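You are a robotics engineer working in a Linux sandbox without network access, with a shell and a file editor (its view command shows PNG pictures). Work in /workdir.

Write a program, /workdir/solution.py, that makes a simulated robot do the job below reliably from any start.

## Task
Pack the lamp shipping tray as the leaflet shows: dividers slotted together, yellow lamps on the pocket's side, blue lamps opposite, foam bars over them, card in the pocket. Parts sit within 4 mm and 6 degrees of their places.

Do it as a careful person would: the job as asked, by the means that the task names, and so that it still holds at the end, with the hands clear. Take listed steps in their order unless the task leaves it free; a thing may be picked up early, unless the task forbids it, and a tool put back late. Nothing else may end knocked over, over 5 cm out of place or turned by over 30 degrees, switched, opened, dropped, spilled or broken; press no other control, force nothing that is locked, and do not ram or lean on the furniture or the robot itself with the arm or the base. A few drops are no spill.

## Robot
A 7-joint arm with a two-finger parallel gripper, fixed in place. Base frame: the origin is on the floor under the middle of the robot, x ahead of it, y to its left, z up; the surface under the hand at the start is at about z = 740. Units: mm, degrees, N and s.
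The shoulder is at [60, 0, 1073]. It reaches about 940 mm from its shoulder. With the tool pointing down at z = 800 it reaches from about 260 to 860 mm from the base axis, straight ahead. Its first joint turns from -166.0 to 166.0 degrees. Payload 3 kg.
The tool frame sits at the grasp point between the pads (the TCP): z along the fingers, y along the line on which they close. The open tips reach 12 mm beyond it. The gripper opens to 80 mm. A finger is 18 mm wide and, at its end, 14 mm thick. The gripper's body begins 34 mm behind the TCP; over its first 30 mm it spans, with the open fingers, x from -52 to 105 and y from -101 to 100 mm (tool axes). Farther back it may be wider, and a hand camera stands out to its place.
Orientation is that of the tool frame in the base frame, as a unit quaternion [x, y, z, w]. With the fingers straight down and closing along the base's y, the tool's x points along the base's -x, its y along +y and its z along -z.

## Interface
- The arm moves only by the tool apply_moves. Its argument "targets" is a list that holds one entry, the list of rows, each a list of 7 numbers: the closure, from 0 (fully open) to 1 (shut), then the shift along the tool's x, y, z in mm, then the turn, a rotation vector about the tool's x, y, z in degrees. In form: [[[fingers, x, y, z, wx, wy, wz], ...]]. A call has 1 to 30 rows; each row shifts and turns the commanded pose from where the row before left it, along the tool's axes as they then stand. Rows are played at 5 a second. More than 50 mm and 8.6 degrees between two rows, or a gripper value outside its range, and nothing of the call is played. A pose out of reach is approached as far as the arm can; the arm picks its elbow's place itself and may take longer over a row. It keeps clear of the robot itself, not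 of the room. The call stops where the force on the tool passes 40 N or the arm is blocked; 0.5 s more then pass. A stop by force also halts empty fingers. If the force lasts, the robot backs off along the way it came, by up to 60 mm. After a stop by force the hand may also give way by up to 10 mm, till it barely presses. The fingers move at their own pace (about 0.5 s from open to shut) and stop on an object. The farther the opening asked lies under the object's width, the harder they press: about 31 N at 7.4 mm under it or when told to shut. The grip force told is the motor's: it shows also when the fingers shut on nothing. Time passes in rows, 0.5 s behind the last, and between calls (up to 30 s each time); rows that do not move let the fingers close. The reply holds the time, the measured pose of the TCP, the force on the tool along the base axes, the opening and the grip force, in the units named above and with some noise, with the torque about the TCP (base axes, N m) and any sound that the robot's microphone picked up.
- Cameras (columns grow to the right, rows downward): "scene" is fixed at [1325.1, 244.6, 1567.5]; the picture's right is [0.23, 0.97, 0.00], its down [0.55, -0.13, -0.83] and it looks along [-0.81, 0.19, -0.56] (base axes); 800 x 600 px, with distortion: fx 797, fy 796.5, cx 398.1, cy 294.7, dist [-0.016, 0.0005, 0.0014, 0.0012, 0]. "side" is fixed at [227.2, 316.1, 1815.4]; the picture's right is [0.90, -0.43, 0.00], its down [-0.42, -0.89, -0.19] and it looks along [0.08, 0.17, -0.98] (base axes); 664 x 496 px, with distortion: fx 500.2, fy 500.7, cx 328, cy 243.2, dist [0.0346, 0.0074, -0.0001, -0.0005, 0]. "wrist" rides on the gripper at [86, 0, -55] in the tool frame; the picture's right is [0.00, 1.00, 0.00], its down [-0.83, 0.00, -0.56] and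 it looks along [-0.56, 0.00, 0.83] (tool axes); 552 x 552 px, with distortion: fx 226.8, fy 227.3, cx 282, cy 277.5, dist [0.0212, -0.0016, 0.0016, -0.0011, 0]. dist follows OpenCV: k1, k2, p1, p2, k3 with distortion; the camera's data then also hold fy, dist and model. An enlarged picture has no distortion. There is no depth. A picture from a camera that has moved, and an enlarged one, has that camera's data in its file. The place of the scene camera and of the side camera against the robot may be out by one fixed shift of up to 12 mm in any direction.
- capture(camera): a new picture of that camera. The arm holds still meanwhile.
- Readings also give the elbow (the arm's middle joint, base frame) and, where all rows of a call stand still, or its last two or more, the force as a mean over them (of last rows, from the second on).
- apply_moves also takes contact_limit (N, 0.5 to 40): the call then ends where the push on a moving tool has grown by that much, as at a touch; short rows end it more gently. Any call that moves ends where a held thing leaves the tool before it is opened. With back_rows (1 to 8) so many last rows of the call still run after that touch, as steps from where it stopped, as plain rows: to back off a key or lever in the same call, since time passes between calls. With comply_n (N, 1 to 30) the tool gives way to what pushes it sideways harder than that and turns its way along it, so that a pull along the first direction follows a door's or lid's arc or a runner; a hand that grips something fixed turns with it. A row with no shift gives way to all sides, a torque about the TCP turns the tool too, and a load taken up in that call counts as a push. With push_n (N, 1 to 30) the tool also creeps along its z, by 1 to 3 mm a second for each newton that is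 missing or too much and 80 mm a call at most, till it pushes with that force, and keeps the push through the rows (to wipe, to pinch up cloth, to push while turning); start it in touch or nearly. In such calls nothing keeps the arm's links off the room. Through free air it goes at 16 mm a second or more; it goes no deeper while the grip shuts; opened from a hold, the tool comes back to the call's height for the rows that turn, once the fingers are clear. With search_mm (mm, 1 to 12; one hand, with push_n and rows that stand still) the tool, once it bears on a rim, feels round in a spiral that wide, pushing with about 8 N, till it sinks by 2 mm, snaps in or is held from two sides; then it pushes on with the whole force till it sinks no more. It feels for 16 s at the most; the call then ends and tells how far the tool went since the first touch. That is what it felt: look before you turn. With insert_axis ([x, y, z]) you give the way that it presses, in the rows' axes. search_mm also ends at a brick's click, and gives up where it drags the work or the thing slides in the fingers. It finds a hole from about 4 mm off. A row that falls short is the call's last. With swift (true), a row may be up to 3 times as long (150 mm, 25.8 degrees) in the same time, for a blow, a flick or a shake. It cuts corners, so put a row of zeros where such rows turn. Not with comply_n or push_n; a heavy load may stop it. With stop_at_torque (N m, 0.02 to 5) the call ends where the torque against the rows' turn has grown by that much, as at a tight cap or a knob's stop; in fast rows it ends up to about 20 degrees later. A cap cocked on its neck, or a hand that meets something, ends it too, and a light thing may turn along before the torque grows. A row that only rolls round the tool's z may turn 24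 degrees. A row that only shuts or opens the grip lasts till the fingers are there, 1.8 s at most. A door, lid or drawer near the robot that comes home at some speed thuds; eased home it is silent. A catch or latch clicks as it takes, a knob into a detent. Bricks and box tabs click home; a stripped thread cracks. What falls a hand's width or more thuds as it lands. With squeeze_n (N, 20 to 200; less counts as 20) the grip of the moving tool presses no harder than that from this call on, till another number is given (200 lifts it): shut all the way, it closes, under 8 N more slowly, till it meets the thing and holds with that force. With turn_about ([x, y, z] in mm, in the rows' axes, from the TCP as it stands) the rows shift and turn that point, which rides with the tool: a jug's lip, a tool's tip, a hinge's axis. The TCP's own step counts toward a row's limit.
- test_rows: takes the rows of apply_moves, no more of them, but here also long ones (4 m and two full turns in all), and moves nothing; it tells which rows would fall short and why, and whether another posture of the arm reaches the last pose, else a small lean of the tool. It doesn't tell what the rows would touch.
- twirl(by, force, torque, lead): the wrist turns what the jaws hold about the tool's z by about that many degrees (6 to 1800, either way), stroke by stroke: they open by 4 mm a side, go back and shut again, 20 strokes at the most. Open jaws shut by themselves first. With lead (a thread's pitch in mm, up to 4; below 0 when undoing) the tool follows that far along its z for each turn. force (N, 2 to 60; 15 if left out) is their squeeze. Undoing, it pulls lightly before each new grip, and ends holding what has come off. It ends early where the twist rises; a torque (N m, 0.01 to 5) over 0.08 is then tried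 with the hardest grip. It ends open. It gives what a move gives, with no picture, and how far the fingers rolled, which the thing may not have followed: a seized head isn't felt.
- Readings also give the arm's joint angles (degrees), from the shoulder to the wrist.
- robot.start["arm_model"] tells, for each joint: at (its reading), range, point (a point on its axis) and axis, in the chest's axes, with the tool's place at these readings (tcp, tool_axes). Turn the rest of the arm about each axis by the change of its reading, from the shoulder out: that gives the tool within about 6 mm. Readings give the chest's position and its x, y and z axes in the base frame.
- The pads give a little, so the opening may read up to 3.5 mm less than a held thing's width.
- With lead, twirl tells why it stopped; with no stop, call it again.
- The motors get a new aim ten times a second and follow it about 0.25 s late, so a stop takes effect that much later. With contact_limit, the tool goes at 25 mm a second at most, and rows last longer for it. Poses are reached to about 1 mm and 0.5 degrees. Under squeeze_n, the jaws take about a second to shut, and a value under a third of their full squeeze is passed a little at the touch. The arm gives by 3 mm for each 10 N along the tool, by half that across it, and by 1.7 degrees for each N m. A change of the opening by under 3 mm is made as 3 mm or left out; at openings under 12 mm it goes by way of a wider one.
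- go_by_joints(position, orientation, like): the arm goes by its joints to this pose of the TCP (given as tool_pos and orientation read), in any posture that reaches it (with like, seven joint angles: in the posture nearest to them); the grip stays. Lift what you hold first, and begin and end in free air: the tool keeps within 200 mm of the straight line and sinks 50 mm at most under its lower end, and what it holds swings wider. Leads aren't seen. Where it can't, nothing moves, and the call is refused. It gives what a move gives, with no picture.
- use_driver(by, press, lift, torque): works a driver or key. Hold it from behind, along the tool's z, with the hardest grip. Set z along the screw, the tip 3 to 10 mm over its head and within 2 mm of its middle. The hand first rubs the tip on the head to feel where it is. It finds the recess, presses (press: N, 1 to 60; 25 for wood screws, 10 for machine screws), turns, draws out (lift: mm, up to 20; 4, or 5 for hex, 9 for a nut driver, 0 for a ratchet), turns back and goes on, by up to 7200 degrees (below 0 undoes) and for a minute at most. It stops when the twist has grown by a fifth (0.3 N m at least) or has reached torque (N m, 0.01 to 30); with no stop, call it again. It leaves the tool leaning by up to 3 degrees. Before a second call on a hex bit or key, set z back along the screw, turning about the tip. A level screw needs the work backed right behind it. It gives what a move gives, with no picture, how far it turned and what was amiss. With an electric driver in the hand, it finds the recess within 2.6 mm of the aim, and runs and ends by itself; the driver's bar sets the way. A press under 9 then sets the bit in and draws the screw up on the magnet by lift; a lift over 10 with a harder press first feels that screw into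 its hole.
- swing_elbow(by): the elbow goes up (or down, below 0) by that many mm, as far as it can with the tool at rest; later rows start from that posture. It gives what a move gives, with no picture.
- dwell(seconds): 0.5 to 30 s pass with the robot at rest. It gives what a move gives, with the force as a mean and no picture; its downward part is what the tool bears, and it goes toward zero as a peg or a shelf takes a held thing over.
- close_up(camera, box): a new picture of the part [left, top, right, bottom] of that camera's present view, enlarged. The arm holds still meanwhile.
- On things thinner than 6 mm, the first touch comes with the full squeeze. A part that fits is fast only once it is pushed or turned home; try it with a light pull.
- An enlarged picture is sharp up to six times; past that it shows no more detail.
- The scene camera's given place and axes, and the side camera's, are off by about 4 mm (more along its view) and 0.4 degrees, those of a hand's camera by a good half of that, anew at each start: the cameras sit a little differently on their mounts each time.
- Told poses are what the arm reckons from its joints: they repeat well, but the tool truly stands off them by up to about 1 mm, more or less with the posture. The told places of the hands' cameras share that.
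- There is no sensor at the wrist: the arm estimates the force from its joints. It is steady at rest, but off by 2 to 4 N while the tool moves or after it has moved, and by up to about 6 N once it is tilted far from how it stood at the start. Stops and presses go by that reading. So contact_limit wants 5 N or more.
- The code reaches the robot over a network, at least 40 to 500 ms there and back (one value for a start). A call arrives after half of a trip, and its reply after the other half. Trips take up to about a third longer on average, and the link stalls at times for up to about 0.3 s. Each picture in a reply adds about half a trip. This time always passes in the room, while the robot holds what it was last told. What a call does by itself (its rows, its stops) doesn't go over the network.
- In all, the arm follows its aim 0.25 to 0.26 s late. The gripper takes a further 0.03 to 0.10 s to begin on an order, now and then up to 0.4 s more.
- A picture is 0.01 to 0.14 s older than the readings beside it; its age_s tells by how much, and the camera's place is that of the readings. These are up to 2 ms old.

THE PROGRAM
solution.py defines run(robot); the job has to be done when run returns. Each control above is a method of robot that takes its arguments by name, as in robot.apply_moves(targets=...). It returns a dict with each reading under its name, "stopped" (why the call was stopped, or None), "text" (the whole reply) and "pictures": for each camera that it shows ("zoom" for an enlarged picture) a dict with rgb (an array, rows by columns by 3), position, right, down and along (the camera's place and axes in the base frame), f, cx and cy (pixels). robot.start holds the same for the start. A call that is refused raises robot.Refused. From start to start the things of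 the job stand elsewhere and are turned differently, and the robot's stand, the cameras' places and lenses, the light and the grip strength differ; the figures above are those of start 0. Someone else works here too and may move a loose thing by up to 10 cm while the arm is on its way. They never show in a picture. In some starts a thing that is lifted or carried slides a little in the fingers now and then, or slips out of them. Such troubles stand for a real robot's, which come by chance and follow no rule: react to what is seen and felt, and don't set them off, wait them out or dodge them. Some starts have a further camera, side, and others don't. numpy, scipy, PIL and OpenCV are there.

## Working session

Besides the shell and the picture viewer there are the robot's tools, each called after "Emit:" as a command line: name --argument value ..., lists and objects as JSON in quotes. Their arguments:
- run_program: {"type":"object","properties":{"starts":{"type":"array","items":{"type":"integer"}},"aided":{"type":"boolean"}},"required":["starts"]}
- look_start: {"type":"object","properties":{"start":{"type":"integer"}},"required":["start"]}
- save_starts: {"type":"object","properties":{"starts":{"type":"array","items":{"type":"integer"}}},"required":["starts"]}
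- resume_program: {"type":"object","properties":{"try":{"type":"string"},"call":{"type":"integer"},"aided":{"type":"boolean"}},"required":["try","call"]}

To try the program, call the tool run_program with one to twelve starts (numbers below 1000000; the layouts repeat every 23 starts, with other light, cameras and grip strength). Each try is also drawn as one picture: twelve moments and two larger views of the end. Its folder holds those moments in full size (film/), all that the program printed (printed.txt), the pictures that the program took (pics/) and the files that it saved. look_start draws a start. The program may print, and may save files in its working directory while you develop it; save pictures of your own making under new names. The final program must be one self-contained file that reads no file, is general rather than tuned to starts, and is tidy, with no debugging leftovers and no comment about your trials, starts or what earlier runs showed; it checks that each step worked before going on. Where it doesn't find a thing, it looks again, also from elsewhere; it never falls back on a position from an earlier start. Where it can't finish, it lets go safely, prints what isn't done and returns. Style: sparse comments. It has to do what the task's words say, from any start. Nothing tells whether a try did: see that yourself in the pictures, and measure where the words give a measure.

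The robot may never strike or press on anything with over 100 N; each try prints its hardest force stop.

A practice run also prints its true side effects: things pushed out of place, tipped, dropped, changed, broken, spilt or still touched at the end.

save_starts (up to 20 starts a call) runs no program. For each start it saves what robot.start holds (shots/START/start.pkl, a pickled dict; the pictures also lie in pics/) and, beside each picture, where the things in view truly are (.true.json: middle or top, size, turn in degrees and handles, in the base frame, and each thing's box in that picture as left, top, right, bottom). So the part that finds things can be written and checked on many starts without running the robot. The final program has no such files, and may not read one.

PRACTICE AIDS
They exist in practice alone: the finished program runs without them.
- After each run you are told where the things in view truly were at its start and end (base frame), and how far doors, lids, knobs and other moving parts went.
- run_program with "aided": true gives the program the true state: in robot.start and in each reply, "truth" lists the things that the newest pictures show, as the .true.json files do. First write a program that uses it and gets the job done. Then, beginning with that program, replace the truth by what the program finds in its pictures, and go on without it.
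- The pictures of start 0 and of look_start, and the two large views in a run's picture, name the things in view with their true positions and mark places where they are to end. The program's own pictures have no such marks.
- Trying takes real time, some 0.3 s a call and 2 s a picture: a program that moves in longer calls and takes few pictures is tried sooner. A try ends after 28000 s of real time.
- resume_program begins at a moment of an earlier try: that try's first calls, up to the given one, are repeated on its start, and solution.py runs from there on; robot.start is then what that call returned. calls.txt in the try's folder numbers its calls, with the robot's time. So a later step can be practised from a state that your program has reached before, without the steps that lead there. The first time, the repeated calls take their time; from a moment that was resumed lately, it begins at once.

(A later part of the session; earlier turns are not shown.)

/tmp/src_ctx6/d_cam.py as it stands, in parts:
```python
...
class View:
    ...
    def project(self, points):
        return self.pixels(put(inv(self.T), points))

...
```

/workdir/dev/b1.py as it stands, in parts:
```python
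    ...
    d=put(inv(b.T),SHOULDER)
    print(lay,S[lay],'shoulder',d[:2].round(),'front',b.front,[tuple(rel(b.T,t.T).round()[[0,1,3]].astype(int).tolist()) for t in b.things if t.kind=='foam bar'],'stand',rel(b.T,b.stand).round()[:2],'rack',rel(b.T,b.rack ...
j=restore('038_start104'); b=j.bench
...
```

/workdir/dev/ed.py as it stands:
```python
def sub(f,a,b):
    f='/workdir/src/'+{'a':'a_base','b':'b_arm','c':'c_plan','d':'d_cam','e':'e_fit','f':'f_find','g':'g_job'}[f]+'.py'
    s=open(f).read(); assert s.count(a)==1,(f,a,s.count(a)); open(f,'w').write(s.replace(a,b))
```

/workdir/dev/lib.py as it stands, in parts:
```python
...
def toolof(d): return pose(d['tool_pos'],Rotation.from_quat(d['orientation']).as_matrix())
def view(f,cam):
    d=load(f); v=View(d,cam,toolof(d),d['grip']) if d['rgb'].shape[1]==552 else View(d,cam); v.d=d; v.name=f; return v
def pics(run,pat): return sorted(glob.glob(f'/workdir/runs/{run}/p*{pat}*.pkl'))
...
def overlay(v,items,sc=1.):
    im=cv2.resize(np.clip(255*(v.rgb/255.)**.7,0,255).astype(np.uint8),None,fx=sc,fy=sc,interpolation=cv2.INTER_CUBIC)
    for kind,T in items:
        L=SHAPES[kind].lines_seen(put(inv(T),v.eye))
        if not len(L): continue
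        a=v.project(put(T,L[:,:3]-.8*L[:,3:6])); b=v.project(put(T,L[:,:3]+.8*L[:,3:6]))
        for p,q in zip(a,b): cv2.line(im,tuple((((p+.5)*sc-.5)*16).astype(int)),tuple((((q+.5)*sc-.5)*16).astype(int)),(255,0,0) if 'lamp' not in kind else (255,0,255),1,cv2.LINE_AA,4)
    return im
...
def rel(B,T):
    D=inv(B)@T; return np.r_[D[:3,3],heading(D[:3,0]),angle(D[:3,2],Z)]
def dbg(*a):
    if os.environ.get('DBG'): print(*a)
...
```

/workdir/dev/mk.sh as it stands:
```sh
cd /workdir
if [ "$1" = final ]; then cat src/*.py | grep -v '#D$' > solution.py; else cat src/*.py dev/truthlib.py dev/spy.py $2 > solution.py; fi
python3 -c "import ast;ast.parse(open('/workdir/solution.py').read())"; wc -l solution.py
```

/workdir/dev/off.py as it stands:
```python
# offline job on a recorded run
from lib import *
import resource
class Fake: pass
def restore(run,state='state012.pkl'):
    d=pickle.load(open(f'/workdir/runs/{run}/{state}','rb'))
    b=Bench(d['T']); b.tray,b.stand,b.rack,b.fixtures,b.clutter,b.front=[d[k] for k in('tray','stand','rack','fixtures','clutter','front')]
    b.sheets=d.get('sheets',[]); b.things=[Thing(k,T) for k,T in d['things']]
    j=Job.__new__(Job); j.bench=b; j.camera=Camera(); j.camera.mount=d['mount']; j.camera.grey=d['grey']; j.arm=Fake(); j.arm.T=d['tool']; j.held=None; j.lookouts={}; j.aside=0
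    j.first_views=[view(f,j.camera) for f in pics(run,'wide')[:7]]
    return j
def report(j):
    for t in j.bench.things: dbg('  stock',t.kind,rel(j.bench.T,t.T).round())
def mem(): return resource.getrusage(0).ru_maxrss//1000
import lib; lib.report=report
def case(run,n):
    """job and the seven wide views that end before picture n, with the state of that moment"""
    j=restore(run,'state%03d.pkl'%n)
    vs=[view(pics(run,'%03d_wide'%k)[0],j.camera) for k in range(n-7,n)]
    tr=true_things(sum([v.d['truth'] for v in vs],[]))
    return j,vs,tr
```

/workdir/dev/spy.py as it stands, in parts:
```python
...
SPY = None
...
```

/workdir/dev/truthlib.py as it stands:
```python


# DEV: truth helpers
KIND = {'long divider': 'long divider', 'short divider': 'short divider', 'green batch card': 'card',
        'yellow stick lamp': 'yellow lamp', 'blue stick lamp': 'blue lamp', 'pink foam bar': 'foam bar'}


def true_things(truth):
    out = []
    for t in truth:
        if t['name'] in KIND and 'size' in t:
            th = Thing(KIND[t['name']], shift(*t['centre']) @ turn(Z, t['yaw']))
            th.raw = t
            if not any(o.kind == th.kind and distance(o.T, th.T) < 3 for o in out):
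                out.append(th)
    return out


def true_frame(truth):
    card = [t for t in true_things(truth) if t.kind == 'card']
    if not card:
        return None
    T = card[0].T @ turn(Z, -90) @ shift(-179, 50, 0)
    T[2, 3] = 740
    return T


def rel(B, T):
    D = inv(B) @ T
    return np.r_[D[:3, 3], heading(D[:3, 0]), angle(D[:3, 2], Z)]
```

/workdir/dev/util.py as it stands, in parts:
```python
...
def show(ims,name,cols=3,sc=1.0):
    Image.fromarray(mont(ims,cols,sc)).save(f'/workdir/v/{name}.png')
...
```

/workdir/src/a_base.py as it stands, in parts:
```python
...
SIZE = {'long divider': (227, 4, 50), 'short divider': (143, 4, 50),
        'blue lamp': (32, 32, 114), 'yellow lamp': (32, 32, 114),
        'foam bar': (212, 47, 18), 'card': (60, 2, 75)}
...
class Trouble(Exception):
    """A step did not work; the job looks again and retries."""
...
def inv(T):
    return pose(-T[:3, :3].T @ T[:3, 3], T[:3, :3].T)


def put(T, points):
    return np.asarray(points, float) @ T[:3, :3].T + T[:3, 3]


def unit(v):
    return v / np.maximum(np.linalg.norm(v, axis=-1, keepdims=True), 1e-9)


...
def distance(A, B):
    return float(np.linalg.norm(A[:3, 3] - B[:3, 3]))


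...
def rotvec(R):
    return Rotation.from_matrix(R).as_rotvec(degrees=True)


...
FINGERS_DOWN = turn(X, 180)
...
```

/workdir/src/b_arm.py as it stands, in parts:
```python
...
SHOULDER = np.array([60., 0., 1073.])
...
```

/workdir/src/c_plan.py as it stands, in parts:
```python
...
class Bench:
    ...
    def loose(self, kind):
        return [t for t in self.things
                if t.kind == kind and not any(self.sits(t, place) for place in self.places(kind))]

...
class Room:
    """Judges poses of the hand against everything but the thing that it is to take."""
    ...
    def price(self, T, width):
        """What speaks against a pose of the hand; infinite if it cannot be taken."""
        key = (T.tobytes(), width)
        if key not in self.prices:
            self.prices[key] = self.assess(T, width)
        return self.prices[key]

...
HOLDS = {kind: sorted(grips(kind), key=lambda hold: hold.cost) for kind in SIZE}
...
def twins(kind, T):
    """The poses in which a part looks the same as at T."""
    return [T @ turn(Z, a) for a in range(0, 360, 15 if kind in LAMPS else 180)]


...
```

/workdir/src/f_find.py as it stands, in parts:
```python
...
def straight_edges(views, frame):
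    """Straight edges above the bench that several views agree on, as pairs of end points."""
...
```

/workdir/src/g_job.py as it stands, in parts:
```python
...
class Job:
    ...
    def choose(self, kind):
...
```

```bash
cd /workdir && sed -n '/^blue lamp STAGE cost 152/,/^blue lamp STAGE cost 202/p' runs/042_start119/printed.txt | grep -v -E '^      |^ *$|stock' | cut -c1-170; echo ---; sed -n '/^blue lamp STAGE cost 151/,/^blue lamp packs/p' runs/033_start73/printed.txt | grep -v -E '^      |^ *$|stock' | cut -c1-170; sed -n '196,204p' runs/042_start119/calls.txt | tr '\n' ';'; cd dev; python3 - <<'E'
from off import *
j=restore('042_start119'); b=j.bench
ims=[]
for n in ('036','037','045','046'):
    v=view(pics('042_start119',n+'_')[0],j.camera); print(v.name[-24:],rel(b.T,toolof(v.d)),v.d['grip'])
    ims.append(cv2.resize(overlay(v,[],1),(420,420)))
show(ims,'c1',4,1)
E
```

```text
blue lamp STAGE cost 152 G [-6.  0. 32.] [ -0. -55.   0.] from [-350.  153.   57.   75.    0.] to [-360.  -50.   57. -150.    0.] [call 195 p36 t364 real 212 cpu 69 375MB
   look e0.68 c0.35 shift [-0.4 -0.5 -0. ] 
   look e0.79 c0.44 shift [-0.1 -0.4  0. ] 
Looking again: something is in the way of the hand
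[call 208 p38 t393 real 219 cpu 69 375MB]
  missing {} front -274.5 [call 236 p45 t430 real 247 cpu 83 438MB]
blue lamp STAGE cost 156 G [-6.  0. 32.] [ -0. -68.   0.] from [-350.  153.   57.   75.    0.] to [-360. -170.   57.   30.    0.] [call 236 p45 t430 real 252 cpu 89 438MB
   look e0.71 c0.40 shift [-0.6 -0.7 -0. ] 
   look e0.83 c0.44 shift [-0.2 -0.3  0. ] 
Looking again: something is in the way of the hand
[call 248 p47 t471 real 261 cpu 89 438MB]
  missing {} front -274.5 [call 281 p54 t512 real 287 cpu 103 498MB]
blue lamp STAGE cost 202 G [-6.  0. 32.] [ -0. -55.   0.] from [-350.  153.   57.   75.    0.] to [-360.  -50.   57. -150.    0.] [call 281 p54 t512 real 292 cpu 109 498M
---
blue lamp STAGE cost 151 G [-6.  0. 32.] [ -0. -55.   0.] from [-350.  152.   57.   75.    0.] to [-360.  -50.   57. -150.    0.] [call 190 p36 t339 real 214 cpu 69 370MB
   look e0.00 c0.27 shift [0.2 0.3 0. ] 
Looking again: the blue lamp is not where it was
[call 193 p37 t353 real 218 cpu 69 370MB]
  missing {} front -275.0 [call 228 p44 t394 real 244 cpu 83 440MB]
blue lamp STAGE cost 154 G [-6.  0. 32.] [ -0. -68.   0.] from [-350.  152.   57.   75.    0.] to [-360. -170.   57.   30.    0.] [call 228 p44 t394 real 249 cpu 89 440MB
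   look e0.41 c0.40 shift [-0.  -0.2 -0. ] 
   look e0.44 c0.44 shift [-0.1 -0.1  0. ] 
Looking again: something is in the way of the hand
[call 240 p46 t433 real 257 cpu 89 440MB]
  missing {} front -275.0 [call 274 p53 t472 real 283 cpu 104 494MB]
blue lamp STAGE cost 203 G [-6.  0. 32.] [ -0. -55.   0.] from [-350.  153.   57.   75.    0.] to [-360.  -50.   57. -150.    0.] [call 274 p53 t472 real 290 cpu 110 494M
   look e0.00 c0.15 shift [ 0.2 -0.2  0. ] 
Looking again: the blue lamp is not where it was
[call 276 p54 t499 real 295 cpu 110 494MB]
  missing {} front -275.0 [call 308 p61 t537 real 322 cpu 126 494MB]
blue lamp STAGE cost 144 G [ 0.  0. 38.] [ -0. -32.   0.] from [-350.  152.   57.  105.    0.] to [-360.   10.   57.   90.    0.] [call 308 p61 t537 real 329 cpu 132 494M
   look e0.51 c0.00 shift [0.4 0.6 0. ] 
   look e0.47 c0.19 shift [-0.1 -0.6  0. ] 
   gripped 30.5 42.8 off [-1.1 -0.4 -0. ]  [  63.   77.    9.   39.  -18.   32. -165.]
   in hand e0.58 -> 0.45 [  1.    0.  -13.4  -0.    3.2] was  now 
   rests e0.48 c0.22 [  2.2  -0.3   0.  -45.    0. ]  true 
blue lamp packs cost 40 G [ 0.  0. 38.] [-0.  0.  0.] from [-360.   12.   57.   90.    0.] to [27. 33. 63. 45.  0.] [call 331 p65 t599 real 345 cpu 133 494MB]
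196 376.5 s apply_moves;197 377.5 s apply_moves;198 377.7 s capture;199 381.6 s apply_moves;200 382.6 s apply_moves;201 383.5 s apply_moves;202 384.5 s apply_moves;203 384.8 s close_up;204 386.1 s apply_moves;9/p036_pre_blue_lamp.pkl [-351.41  148.54  191.1    74.44  125.1 ] 43.9
9/p037_low_blue_lamp.pkl [-352.05  146.91  138.9    74.95  124.77] 43.9
9/p045_pre_blue_lamp.pkl [-351.62  147.19  185.7    74.3   111.97] 43.9
9/p046_low_blue_lamp.pkl [-352.19  145.78  136.3    75.07  112.38] 43.9
```

View /workdir/v/c1.png

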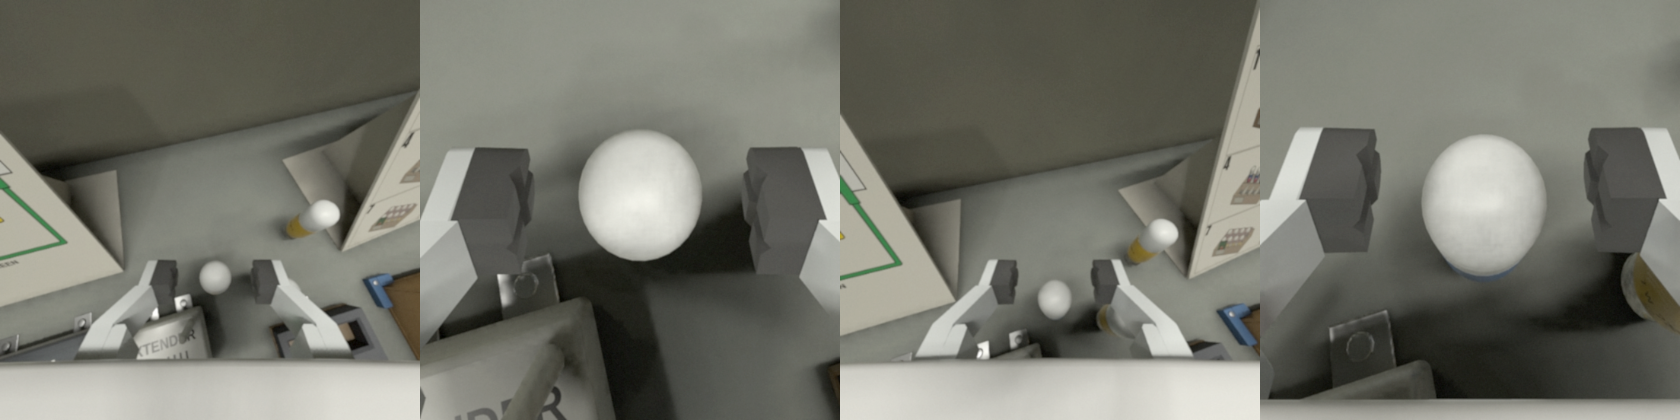

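```bash
cd /workdir/dev && cat > c2.py <<'E'
from off import *
j=restore('042_start119','state045.pkl'); b=j.bench
th=b.loose('blue lamp')[0]
print('dist',np.linalg.norm((th.T[:3,3]-SHOULDER)[:2]),'shoulder',put(inv(b.T),SHOULDER),[rel(b.T,t.T)[:2].round().tolist() for t in b.loose('yellow lamp')])
def table(bench):
    room=Room(bench,th); out=collections.defaultdict(set)
    for hold in HOLDS[th.kind]:
        for T in twins(th.kind,th.T):
            tool=T@hold.G
            if tool[2,2]<.15 and tool[2,0]>-.75 and np.isfinite(p:=room.price(tool,hold.approach)):
                out[(int(rotvec((hold.G@FINGERS_DOWN)[:3,:3])[1].round()),int(hold.G[2,3]),int(hold.G[0,3]))].add(int(round(rel(b.T,T)[3])))
    return {k:sorted(v) for k,v in out.items()}
print(table(b))
c=copy.copy(b); c.things=[th]; print('no neighbours',table(c))
c.clutter=np.zeros((0,3)); print('no clutter',table(c))
vs=j.first_views
E=straight_edges(vs,b.T); q=put(inv(b.T),E); d=unit(q[:,1]-q[:,0])
print(q[(abs(d[:,2])>.8)&(q[:,0,0]<-360)].round())
q=put(inv(b.T),b.clutter); m=(q[:,0]>-470)&(q[:,0]<-300)&(q[:,1]>20); print(q[m].min(0),q[m].max(0))
ims=[]
for v in vs[1:3]:
    uv=v.project(put(b.T,(-390,90,50))).astype(int); ims.append(cv2.resize(v.rgb[max(0,uv[1]-70):uv[1]+70,max(0,uv[0]-70):uv[0]+70],(420,420),interpolation=cv2.INTER_CUBIC))
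show(ims,'c1',2,1)
E
python3 c2.py
```

```text
dist 891.4347862460698 shoulder [ -27.94 -677.75  333.  ] [[-146.0, -173.0], [-289.0, 120.0], [-212.0, 187.0], [-356.0, -108.0]]
{(-55, 32, -6): [75], (-68, 32, -6): [75], (-55, 38, 0): [75], (-55, 38, -6): [75], (-68, 38, -6): [75]}
no neighbours {(-42, 32, 0): [90, 105, 120], (42, 32, 0): [-90, -75, -60, -45], (-55, 32, 0): [75, 90, 105, 135], (-68, 32, 0): [75, 90, 135, 150], (-80, 32, 0): [75, 90, 135, 150], (-90, 32, 0): [135], (-42, 38, 0): [90, 105, 120], (42, 38, 0): [-90, -75, -60, -45], (-68, 5, 0): [135], (-55, 32, -6): [75, 90, 105, 135, 150], (-55, 38, 0): [75, 90, 105, 135], (-68, 32, -6): [75, 90, 135, 150], (-68, 38, 0): [75, 90, 105, 120, 135, 150], (-80, 32, -6): [75, 90, 135, 150], (-80, 38, 0): [75, 90, 135, 150], (-90, 32, -6): [135], (-90, 38, 0): [135], (-55, 5, -6): [90, 105, 135], (-68, 5, -6): [75, 135], (-55, 38, -6): [75, 90, 105, 135, 150], (-68, 38, -6): [75, 90, 105, 120, 135, 150], (-80, 38, -6): [75, 90, 135, 150], (-90, 38, -6): [135]}
no clutter {(-42, 32, 0): [90, 105, 120], (42, 32, 0): [-90, -75, -60, -45], (-55, 32, 0): [75, 90, 105, 135], (-68, 32, 0): [75, 90, 135, 150], (-80, 32, 0): [75, 90, 135, 150], (-90, 32, 0): [75, 135], (-42, 38, 0): [90, 105, 120], (42, 38, 0): [-90, -75, -60, -45], (-68, 5, 0): [135], (-80, 5, 0): [90], (-55, 32, -6): [75, 90, 105, 135, 150], (-55, 38, 0): [75, 90, 105, 135], (-68, 32, -6): [75, 90, 135, 150], (-68, 38, 0): [75, 90, 105, 120, 135, 150], (-80, 32, -6): [75, 90, 135, 150], (-80, 38, 0): [75, 90, 135, 150], (-90, 32, -6): [75, 135], (-90, 38, 0): [75, 135], (-55, 5, -6): [90, 105, 135], (-68, 5, -6): [75, 90, 135], (-80, 5, -6): [75, 90], (-55, 38, -6): [75, 90, 105, 135, 150], (-68, 38, -6): [75, 90, 105, 120, 135, 150], (-80, 38, -6): [75,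 90, 135, 150], (-90, 38, -6): [75, 135]}
[[[-483.  256.  106.]
  [-485.  243.   75.]]

 [[-518.  242.   86.]
  [-519.  262.  119.]]

 [[-486.  243.   74.]
  [-485.  211.   24.]]

 [[-485.  216.   33.]
  [-485.  258.  106.]]

 [[-657.  244.   85.]
  [-658.  270.  129.]]

 [[-657.  245.   87.]
  [-658.  274.  137.]]

 [[-637.  226.  102.]
  [-639.  253.  142.]]

 [[-513.  268.  128.]
  [-514.  240.   78.]]

 [[-636.  226.  102.]
  [-634.  249.  145.]]

 [[-649.  270.  138.]
  [-651.  243.   86.]]]
[-468.   22.    4.] [-324.   184.    56.8]
```

View /workdir/v/c1.png

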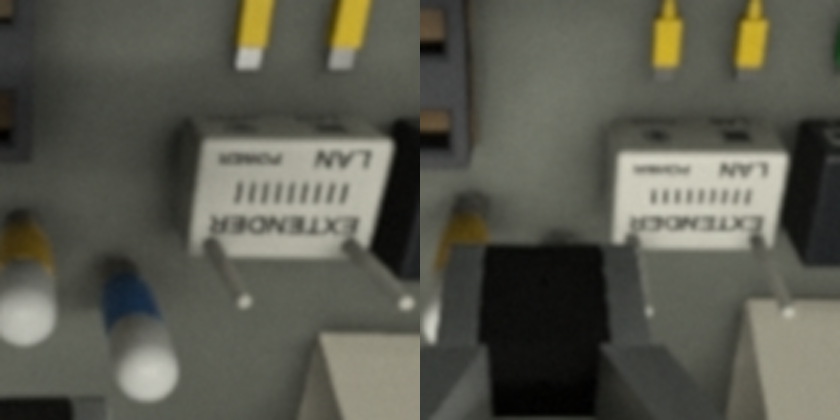

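```bash
cd /workdir && python3 - <<'E'
import sys
sys.path.insert(0,'/workdir/dev')
from ed import sub
sub('a', '''    """A step did not work; the job looks again and retries."""
''', '''    """A step did not work; the job looks again and retries."""


class Blocked(Trouble):
    """Something unseen held up the hand, so the same grasp is not worth another try."""
''')
sub('c', """        return 50 * failures + .4 * max(0, 12 - room) ** 2 + strain
""", """        return 50 * failures + .4 * max(0, 12 - room) ** 2 + strain if failures < 2 else np.inf
""")
sub('c', "leans = (0, 12, 22, 32, -15, -30, *np", "leans = (0, 12, 22, 32, 37, -15, -30, *np")
sub('g', "raise Trouble('something is in the way of the hand')", "raise Blocked('something is in the way of the hand')")
sub('g', """        except Trouble:
            self.bench.failed_grasps.append(plan.source @ plan.hold.G)
""", """        except Trouble as trouble:
            self.bench.failed_grasps += [plan.source @ plan.hold.G] * (2 if isinstance(trouble, Blocked) else 1)
""")
sub('g', """        if not best:
            raise Trouble(f'no {kind} within reach')
""", """        if not best:
            bench.failed_grasps.clear()
            raise Trouble(f'no {kind} within reach')
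""")
sub('g', """        if distance(arm.T, goal) > within:
""", """        if distance(arm.T, goal) > within:
            dbg('   held up', rel(goal, arm.T), rel(self.bench.T, arm.T), arm.force, SPY.last['moment'])  #D
""")
E
sh dev/mk.sh dev; cd dev; cat > c3.py <<'E'
from off import *
for run,st in (('042_start119','state045.pkl'),):
    j=restore(run,st); b=j.bench
    for n in range(9):
        t=time.time()
        try: p=j.choose('blue lamp')
        except Trouble as e: print(e); continue
        print(p.thing.kind,'F' if p.final else 'S' if p.hold.slides else 'R',round(p.cost),p.hold.G[:3,3],rotvec((p.hold.G@FINGERS_DOWN)[:3,:3]).round(),rel(b.T,p.source).round(),rel(b.T,p.target).round(),round(time.time()-t))
        if p.thing.kind=='blue lamp': b.failed_grasps+=[p.source@p.hold.G]*2
        else: p.thing.T=p.target
E
python3 c3.py
```

```text
2090 solution.py
blue lamp R 154 [-6.  0. 32.] [ -0. -55.   0.] [-350.  153.   57.   75.    0.] [-360.  -50.   57. -150.    0.] 6
blue lamp R 156 [-6.  0. 32.] [ -0. -68.   0.] [-350.  153.   57.   75.    0.] [-360. -170.   57.   30.    0.] 5
yellow lamp R 65 [ 0.  0. 32.] [ -0. -22.   0.] [-289.  120.   57.   90.    0.] [-340. -170.   57.   90.    0.] 16
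blue lamp R 87 [ 0.  0. 32.] [-0. 42.  0.] [-350.  153.   57.  -75.    0.] [-360.   10.   57.   -0.    0.] 7
blue lamp R 87 [ 0.  0. 32.] [-0. 42.  0.] [-350.  153.   57.  -60.    0.] [-360.   10.   57.   -0.    0.] 8
blue lamp R 89 [ 0.  0. 32.] [ -0. -42.   0.] [-350.  153.   57.  105.    0.] [-360.   10.   57.   60.    0.] 8
blue lamp R 93 [ 0.  0. 32.] [-0. 42.  0.] [-350.  153.   57.  -90.    0.] [-360.   10.   57.   -0.    0.] 8
blue lamp R 95 [ 0.  0. 32.] [ -0. -42.   0.] [-350.  153.   57.   90.    0.] [-360.   10.   57.   60.    0.] 7
blue lamp R 95 [ 0.  0. 32.] [-0. 42.  0.] [-350.  153.   57.  -45.    0.] [-360.   10.   57.   -0.    0.] 8
```

```bash
cd /workdir && ls && wc -l src/*.py solution.py && cat dev/mk.sh && cat dev/sum.sh
```

```text
bak
dev
pics
runs
shots
solution.py
src
start0
v
   136 src/a_base.py
   122 src/b_arm.py
   488 src/c_plan.py
   186 src/d_cam.py
   318 src/e_fit.py
   246 src/f_find.py
   469 src/g_job.py
  2090 solution.py
  4055 total
cd /workdir
if [ "$1" = final ]; then cat src/*.py | grep -v '#D$' > solution.py; else cat src/*.py dev/truthlib.py dev/spy.py $2 > solution.py; fi
python3 -c "import ast;ast.parse(open('/workdir/solution.py').read())"; wc -l solution.py
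# usage: sum.sh RUNNUMBER
cd /workdir; for d in runs/$1_start*; do echo "== $d"; grep -E "Looking|Stopped|MOVED|STAGE|missing \{'|stop@|sound@|END|Not packed|down \([^0]|down \(0, [^0]|Error|line " $d/printed.txt | cut -c1-${2:-170} | head -${3:-30}; done
```

Emit:
run_program --starts '[119,142,120,121]'

```text
start 119: the program ran to its end; ended at 1148 s after 603 calls; force stops 0; side effects: none; picture: runs/043_start119/film.png
truly, at the start (base frame, mm): long divider middle [811.0, 218.0, 765.0], turned 46.0 degrees; short divider middle [673.0, 274.0, 771.0], turned 45.0 degrees; short divider middle [697.0, 251.0, 771.0], turned 45.0 degrees; short divider middle [720.0, 228.0, 771.0], turned 45.0 degrees; green batch card middle [650.0, 298.0, 783.0], turned 45.0 degrees; yellow stick lamp middle [540.0, 740.0, 797.0], turned -166.0 degrees; yellow stick lamp middle [230.0, 635.0, 797.0], turned 69.0 degrees; yellow stick lamp middle [333.0, 441.0, 797.0], turned -175.0 degrees; yellow stick lamp middle [439.0, 748.0, 797.0], turned -106.0 degrees; pink foam bar middle [417.0, 291.0, 749.0], turned -41.0 degrees; blue stick lamp middle [220.0, 466.0, 797.0], turned -19.0 degrees; blue stick lamp middle [267.0, 422.0, 797.0], turned -153.0 degrees; blue stick lamp middle [419.0, 815.0, 797.0], turned 112.0 degrees; blue stick lamp middle [170.0, 539.0, 797.0], turned 116.0 degrees; pink foam bar middle [484.0, 339.0, 749.0], turned -49.0 degrees; remote middle [716.0, 41.0, 748.0], turned -48.0 degrees
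truly, at the end (base frame, mm): long divider middle [559.0, 459.0, 799.0], turned 135.0 degrees; short divider middle [520.0, 497.0, 799.0], turned 45.0 degrees; short divider middle [558.0, 459.0, 799.0], turned 45.0 degrees; short divider middle [598.0, 421.0, 799.0], turned 45.0 degrees; green batch card middle [465.0, 442.0, 802.0], turned 135.0 degrees; yellow stick lamp middle [554.0, 417.0, 803.0], turned 149.0 degrees; yellow stick lamp middle [517.0, 454.0, 803.0], turned -165.0 degrees; yellow stick lamp middle [478.0, 493.0, 803.0], turned -174.0 degrees; yellow stick lamp middle [593.0, 379.0, 803.0], turned -9.0 degrees; pink foam bar middle [582.0, 484.0, 833.0], turned -45.0 degrees; blue stick lamp middle [563.0, 501.0, 803.0], turned -19.0 degrees; blue stick lamp middle [640.0, 426.0, 803.0], turned 132.0 degrees; blue stick lamp middle [602.0, 464.0, 803.0], turned 53.0 degrees; blue stick lamp middle [524.0, 540.0, 803.0], turned 116.0 degrees; pink foam bar middle [536.0, 435.0, 833.0], turned -45.0 degrees; lamp shipping tray middle [556.0, 457.0, 775.0], turned -45.0 degrees

start 142: the program ran to its end; ended at 991 s after 532 calls; force stops 0; side effects: none; picture: runs/043_start142/film.png
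truly, at the start (base frame, mm): long divider middle [811.0, 218.0, 765.0], turned 46.0 degrees; short divider middle [673.0, 274.0, 771.0], turned 45.0 degrees; short divider middle [697.0, 251.0, 771.0], turned 45.0 degrees; short divider middle [720.0, 228.0, 771.0], turned 45.0 degrees; green batch card middle [650.0, 298.0, 783.0], turned 45.0 degrees; yellow stick lamp middle [540.0, 740.0, 797.0], turned -166.0 degrees; yellow stick lamp middle [230.0, 635.0, 797.0], turned 69.0 degrees; yellow stick lamp middle [333.0, 441.0, 797.0], turned -175.0 degrees; yellow stick lamp middle [439.0, 748.0, 797.0], turned -106.0 degrees; pink foam bar middle [417.0, 291.0, 749.0], turned -41.0 degrees; blue stick lamp middle [220.0, 466.0, 797.0], turned -19.0 degrees; blue stick lamp middle [267.0, 422.0, 797.0], turned -153.0 degrees; blue stick lamp middle [419.0, 815.0, 797.0], turned 112.0 degrees; blue stick lamp middle [170.0, 539.0, 797.0], turned 116.0 degrees; pink foam bar middle [484.0, 339.0, 749.0], turned -49.0 degrees; lamp shipping tray middle [556.0, 457.0, 775.0], turned -45.0 degrees
truly, at the end (base frame, mm): long divider middle [559.0, 460.0, 799.0], turned 135.0 degrees; short divider middle [598.0, 421.0, 799.0], turned 45.0 degrees; short divider middle [559.0, 459.0, 799.0], turned 45.0 degrees; short divider middle [520.0, 498.0, 799.0], turned 45.0 degrees; green batch card middle [465.0, 443.0, 802.0], turned 135.0 degrees; yellow stick lamp middle [516.0, 455.0, 803.0], turned -106.0 degrees; yellow stick lamp middle [555.0, 417.0, 803.0], turned 70.0 degrees; yellow stick lamp middle [478.0, 493.0, 803.0], turned -175.0 degrees; yellow stick lamp middle [593.0, 379.0, 803.0], turned -121.0 degrees; pink foam bar middle [582.0, 484.0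, 833.0], turned -45.0 degrees; blue stick lamp middle [562.0, 502.0, 803.0], turned -19.0 degrees; blue stick lamp middle [639.0, 425.0, 803.0], turned 132.0 degrees; blue stick lamp middle [601.0, 465.0, 803.0], turned 57.0 degrees; blue stick lamp middle [524.0, 540.0, 803.0], turned 115.0 degrees; pink foam bar middle [535.0, 436.0, 833.0], turned -45.0 degrees; lamp shipping tray middle [556.0, 457.0, 775.0], turned -45.0 degrees

start 120: the program ran to its end; ended at 830 s after 421 calls; force stops 0; side effects: none; picture: runs/043_start120/film.png
truly, at the start (base frame, mm): long divider middle [603.0, 216.0, 765.0], turned 50.0 degrees; short divider middle [496.0, 310.0, 771.0], turned 45.0 degrees; short divider middle [520.0, 286.0, 771.0], turned 45.0 degrees; short divider middle [543.0, 263.0, 771.0], turned 45.0 degrees; green batch card middle [473.0, 333.0, 783.0], turned 45.0 degrees; yellow stick lamp middle [439.0, 601.0, 797.0], turned 31.0 degrees; yellow stick lamp middle [167.0, 765.0, 797.0], turned 174.0 degrees; yellow stick lamp middle [251.0, 305.0, 797.0], turned -49.0 degrees; yellow stick lamp middle [269.0, 668.0, 805.0], turned -45.0 degrees; pink foam bar middle [160.0, 412.0, 749.0], turned -46.0 degrees; blue stick lamp middle [14.0, 653.0, 797.0], turned -18.0 degrees; blue stick lamp middle [322.0, 739.0, 797.0], turned 51.0 degrees; blue stick lamp middle [376.0, 685.0, 797.0], turned -168.0 degrees; blue stick lamp middle [271.0, 873.0, 797.0], turned 74.0 degrees; pink foam bar middle [302.0, 364.0, 749.0], turned -46.0 degrees; lamp shipping tray middle [379.0, 492.0, 775.0], turned -45.0 degrees
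truly, at the end (base frame, mm): long divider middle [382.0, 495.0, 799.0], turned 136.0 degrees; short divider middle [420.0, 457.0, 799.0], turned 45.0 degrees; short divider middle [343.0, 533.0, 799.0], turned 45.0 degrees; short divider middle [382.0, 496.0, 799.0], turned 45.0 degrees; green batch card middle [288.0, 478.0, 802.0], turned 135.0 degrees; yellow stick lamp middle [415.0, 414.0, 803.0], turned 32.0 degrees; yellow stick lamp middle [339.0, 491.0, 803.0], turned 173.0 degrees; yellow stick lamp middle [377.0, 453.0, 803.0], turned 56.0 degrees; yellow stick lamp middle [301.0, 528.0, 803.0], turned -46.0 degrees; pink foam bar middle [403.0, 518.0, 833.0], turned -45.0 degrees; blue stick lamp middle [347.0, 575.0, 803.0], turned -18.0 degrees; blue stick lamp middle [385.0, 538.0, 803.0], turned 66.0 degrees; blue stick lamp middle [462.0, 461.0, 803.0], turned -170.0 degrees; blue stick lamp middle [424.0, 499.0, 803.0], turned 178.0 degrees; pink foam bar middle [358.0, 472.0, 833.0], turned -45.0 degrees; lamp shipping tray middle [379.0, 492.0, 775.0], turned -45.0 degrees

start 121: the program ran to its end; ended at 660 s after 400 calls; force stops 0; side effects: none; picture: runs/043_start121/film.png
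truly, at the start (base frame, mm): long divider middle [631.0, 570.0, 771.0], turned 90.0 degrees; short divider middle [532.0, 570.0, 771.0], turned 90.0 degrees; short divider middle [565.0, 570.0, 771.0], turned 90.0 degrees; short divider middle [598.0, 570.0, 771.0], turned 90.0 degrees; green batch card middle [499.0, 570.0, 783.0], turned 90.0 degrees; yellow stick lamp middle [-23.0, 773.0, 797.0], turned 72.0 degrees; yellow stick lamp middle [159.0, 395.0, 797.0], turned 134.0 degrees; yellow stick lamp middle [-24.0, 621.0, 797.0], turned -51.0 degrees; yellow stick lamp middle [251.0, 751.0, 797.0], turned -38.0 degrees; pink foam bar middle [330.0, 401.0, 749.0], turned 1.0 degrees; blue stick lamp middle [-53.0, 526.0, 797.0], turned -163.0 degrees; blue stick lamp middle [80.0, 388.0, 797.0], turned -179.0 degrees; blue stick lamp middle [93.0, 802.0, 797.0], turned 158.0 degrees; blue stick lamp middle [-24.0, 402.0, 797.0], turned 163.0 degrees; pink foam bar middle [290.0, 491.0, 749.0], turned 0.0 degrees
truly, at the end (base frame, mm): long divider middle [320.0, 620.0, 799.0], turned -180.0 degrees; short divider middle [266.0, 620.0, 799.0], turned 90.0 degrees; short divider middle [321.0, 619.0, 799.0], turned 90.0 degrees; short divider middle [374.0, 620.0, 799.0], turned 90.0 degrees; green batch card middle [267.0, 542.0, 802.0], turned -180.0 degrees; yellow stick lamp middle [348.0, 587.0, 803.0], turned 72.0 degrees; yellow stick lamp middle [401.0, 587.0, 803.0], turned 105.0 degrees; yellow stick lamp middle [240.0, 587.0, 803.0], turned -51.0 degrees; yellow stick lamp middle [293.0, 587.0, 803.0], turned -37.0 degrees; pink foam bar middle [321.0, 652.0, 833.0], turned 0.0 degrees; blue stick lamp middle [239.0, 652.0, 803.0], turned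 -161.0 degrees; blue stick lamp middle [347.0, 653.0, 803.0], turned -133.0 degrees; blue stick lamp middle [402.0, 653.0, 803.0], turned -157.0 degrees; blue stick lamp middle [293.0, 653.0, 803.0], turned -152.0 degrees; pink foam bar middle [321.0, 587.0, 833.0], turned 0.0 degrees; lamp shipping tray middle [320.0, 616.0, 775.0], turned 0.0 degrees
```

```bash
cd /workdir && sh dev/sum.sh 043 200 40
```

```text
== runs/043_start119
blue lamp STAGE cost 153 G [-6.  0. 32.] [ -0. -55.   0.] from [-350.  153.   57.   75.    0.] to [-360.  -50.   57. -150.    0.] [call 195 p36 t366 real 229 cpu 74 366MB]
Looking again: something is in the way of the hand
blue lamp STAGE cost 156 G [-6.  0. 32.] [ -0. -68.   0.] from [-350.  153.   57.   75.    0.] to [-360. -170.   57.   30.    0.] [call 239 p45 t437 real 274 cpu 93 438MB]
Looking again: something is in the way of the hand
yellow lamp STAGE cost 65 G [ 0.  0. 32.] [ -0. -22.   0.] from [-289.  120.   57.   90.    0.] to [-340. -170.   57.   90.    0.] [call 282 p54 t517 real 329 cpu 124 504MB]
blue lamp STAGE cost 86 G [ 0.  0. 32.] [ -0. -42.   0.] from [-350.  153.   57.  105.    0.] to [-360.   10.   57.   60.    0.] [call 305 p58 t591 real 355 cpu 133 504MB]
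   stop@386: stopped in row 5: the held thing left the tool; the commanded pose is  [-0.9 -0.6  0. ]
Looking again: stopped in row 5: the held thing left the tool; the commanded pose is now the measured one
yellow lamp STAGE cost 125 G [-6.  0.  5.] [ -0. -90.   0.] from [-342. -146.   16.   29.   90.] to [-320. -210.   57.   30.    0.] [call 471 p87 t907 real 489 cpu 182 517MB]
foam bar STAGE cost 34 G [0. 0. 6.] [-0. -0. 90.] from [  33. -138.    9.  176.    0.] to [  40. -200.    9. -180.    0.] [call 536 p98 t1028 real 536 cpu 188 517MB]
END [call 603 p107 t1148 real 578 cpu 193 517MB]
== runs/043_start120
blue lamp STAGE cost 96 G [ 0.  0. 32.] [-0. 42.  0.] from [-346.  189.   57.  -60.    0.] to [-340.  -70.   57.   60.    0.] [call 194 p36 t388 real 228 cpu 71 360MB]
foam bar STAGE cost 82 G [0. 0. 6.] [-0. -0. 90.] from [  36. -149.    9.  179.    0.] to [ -60. -200.    9.  180.    0.] [call 354 p63 t702 real 356 cpu 98 360MB]
END [call 421 p72 t830 real 396 cpu 103 360MB]
== runs/043_start121
foam bar STAGE cost 53 G [-54.   0.   6.] [-9.  9. 90.] from [ -30. -129.    9. -180.    0.] to [  80. -219.    9.  180.    0.] [call 323 p59 t546 real 345 cpu 119 470MB]
   down (-2.5, 0) aim 3 height 4.3 [ 1.4 -1.3  1.1] 1.2
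END [call 400 p68 t660 real 383 cpu 124 470MB]
== runs/043_start142
blue lamp STAGE cost 151 G [-6.  0. 32.] [ -0. -55.   0.] from [-350.  153.   57.   75.    0.] to [-360.  -49.   57. -150.    0.] [call 188 p36 t358 real 228 cpu 72 354MB]
Looking again: something is in the way of the hand
blue lamp STAGE cost 155 G [-6.  0. 32.] [ -0. -68.   0.] from [-350.  153.   57.   75.    0.] to [-360. -169.   57.   30.    0.] [call 235 p45 t432 real 272 cpu 91 438MB]
Looking again: something is in the way of the hand
yellow lamp STAGE cost 65 G [ 0.  0. 32.] [ -0. -22.   0.] from [-289.  120.   57.   90.    0.] to [-340. -170.   57.   90.    0.] [call 281 p54 t514 real 328 cpu 122 492MB]
blue lamp STAGE cost 85 G [ 0.  0. 32.] [ -0. -42.   0.] from [-350.  153.   57.  105.    0.] to [-360.   10.   57.   60.    0.] [call 304 p58 t587 real 353 cpu 131 492MB]
foam bar STAGE cost 35 G [0. 0. 6.] [-0. -0. 90.] from [  33. -138.    9.  176.    0.] to [ 220. -180.    9.  180.    0.] [call 463 p85 t869 real 461 cpu 153 492MB]
END [call 532 p94 t990 real 507 cpu 157 492MB]
```

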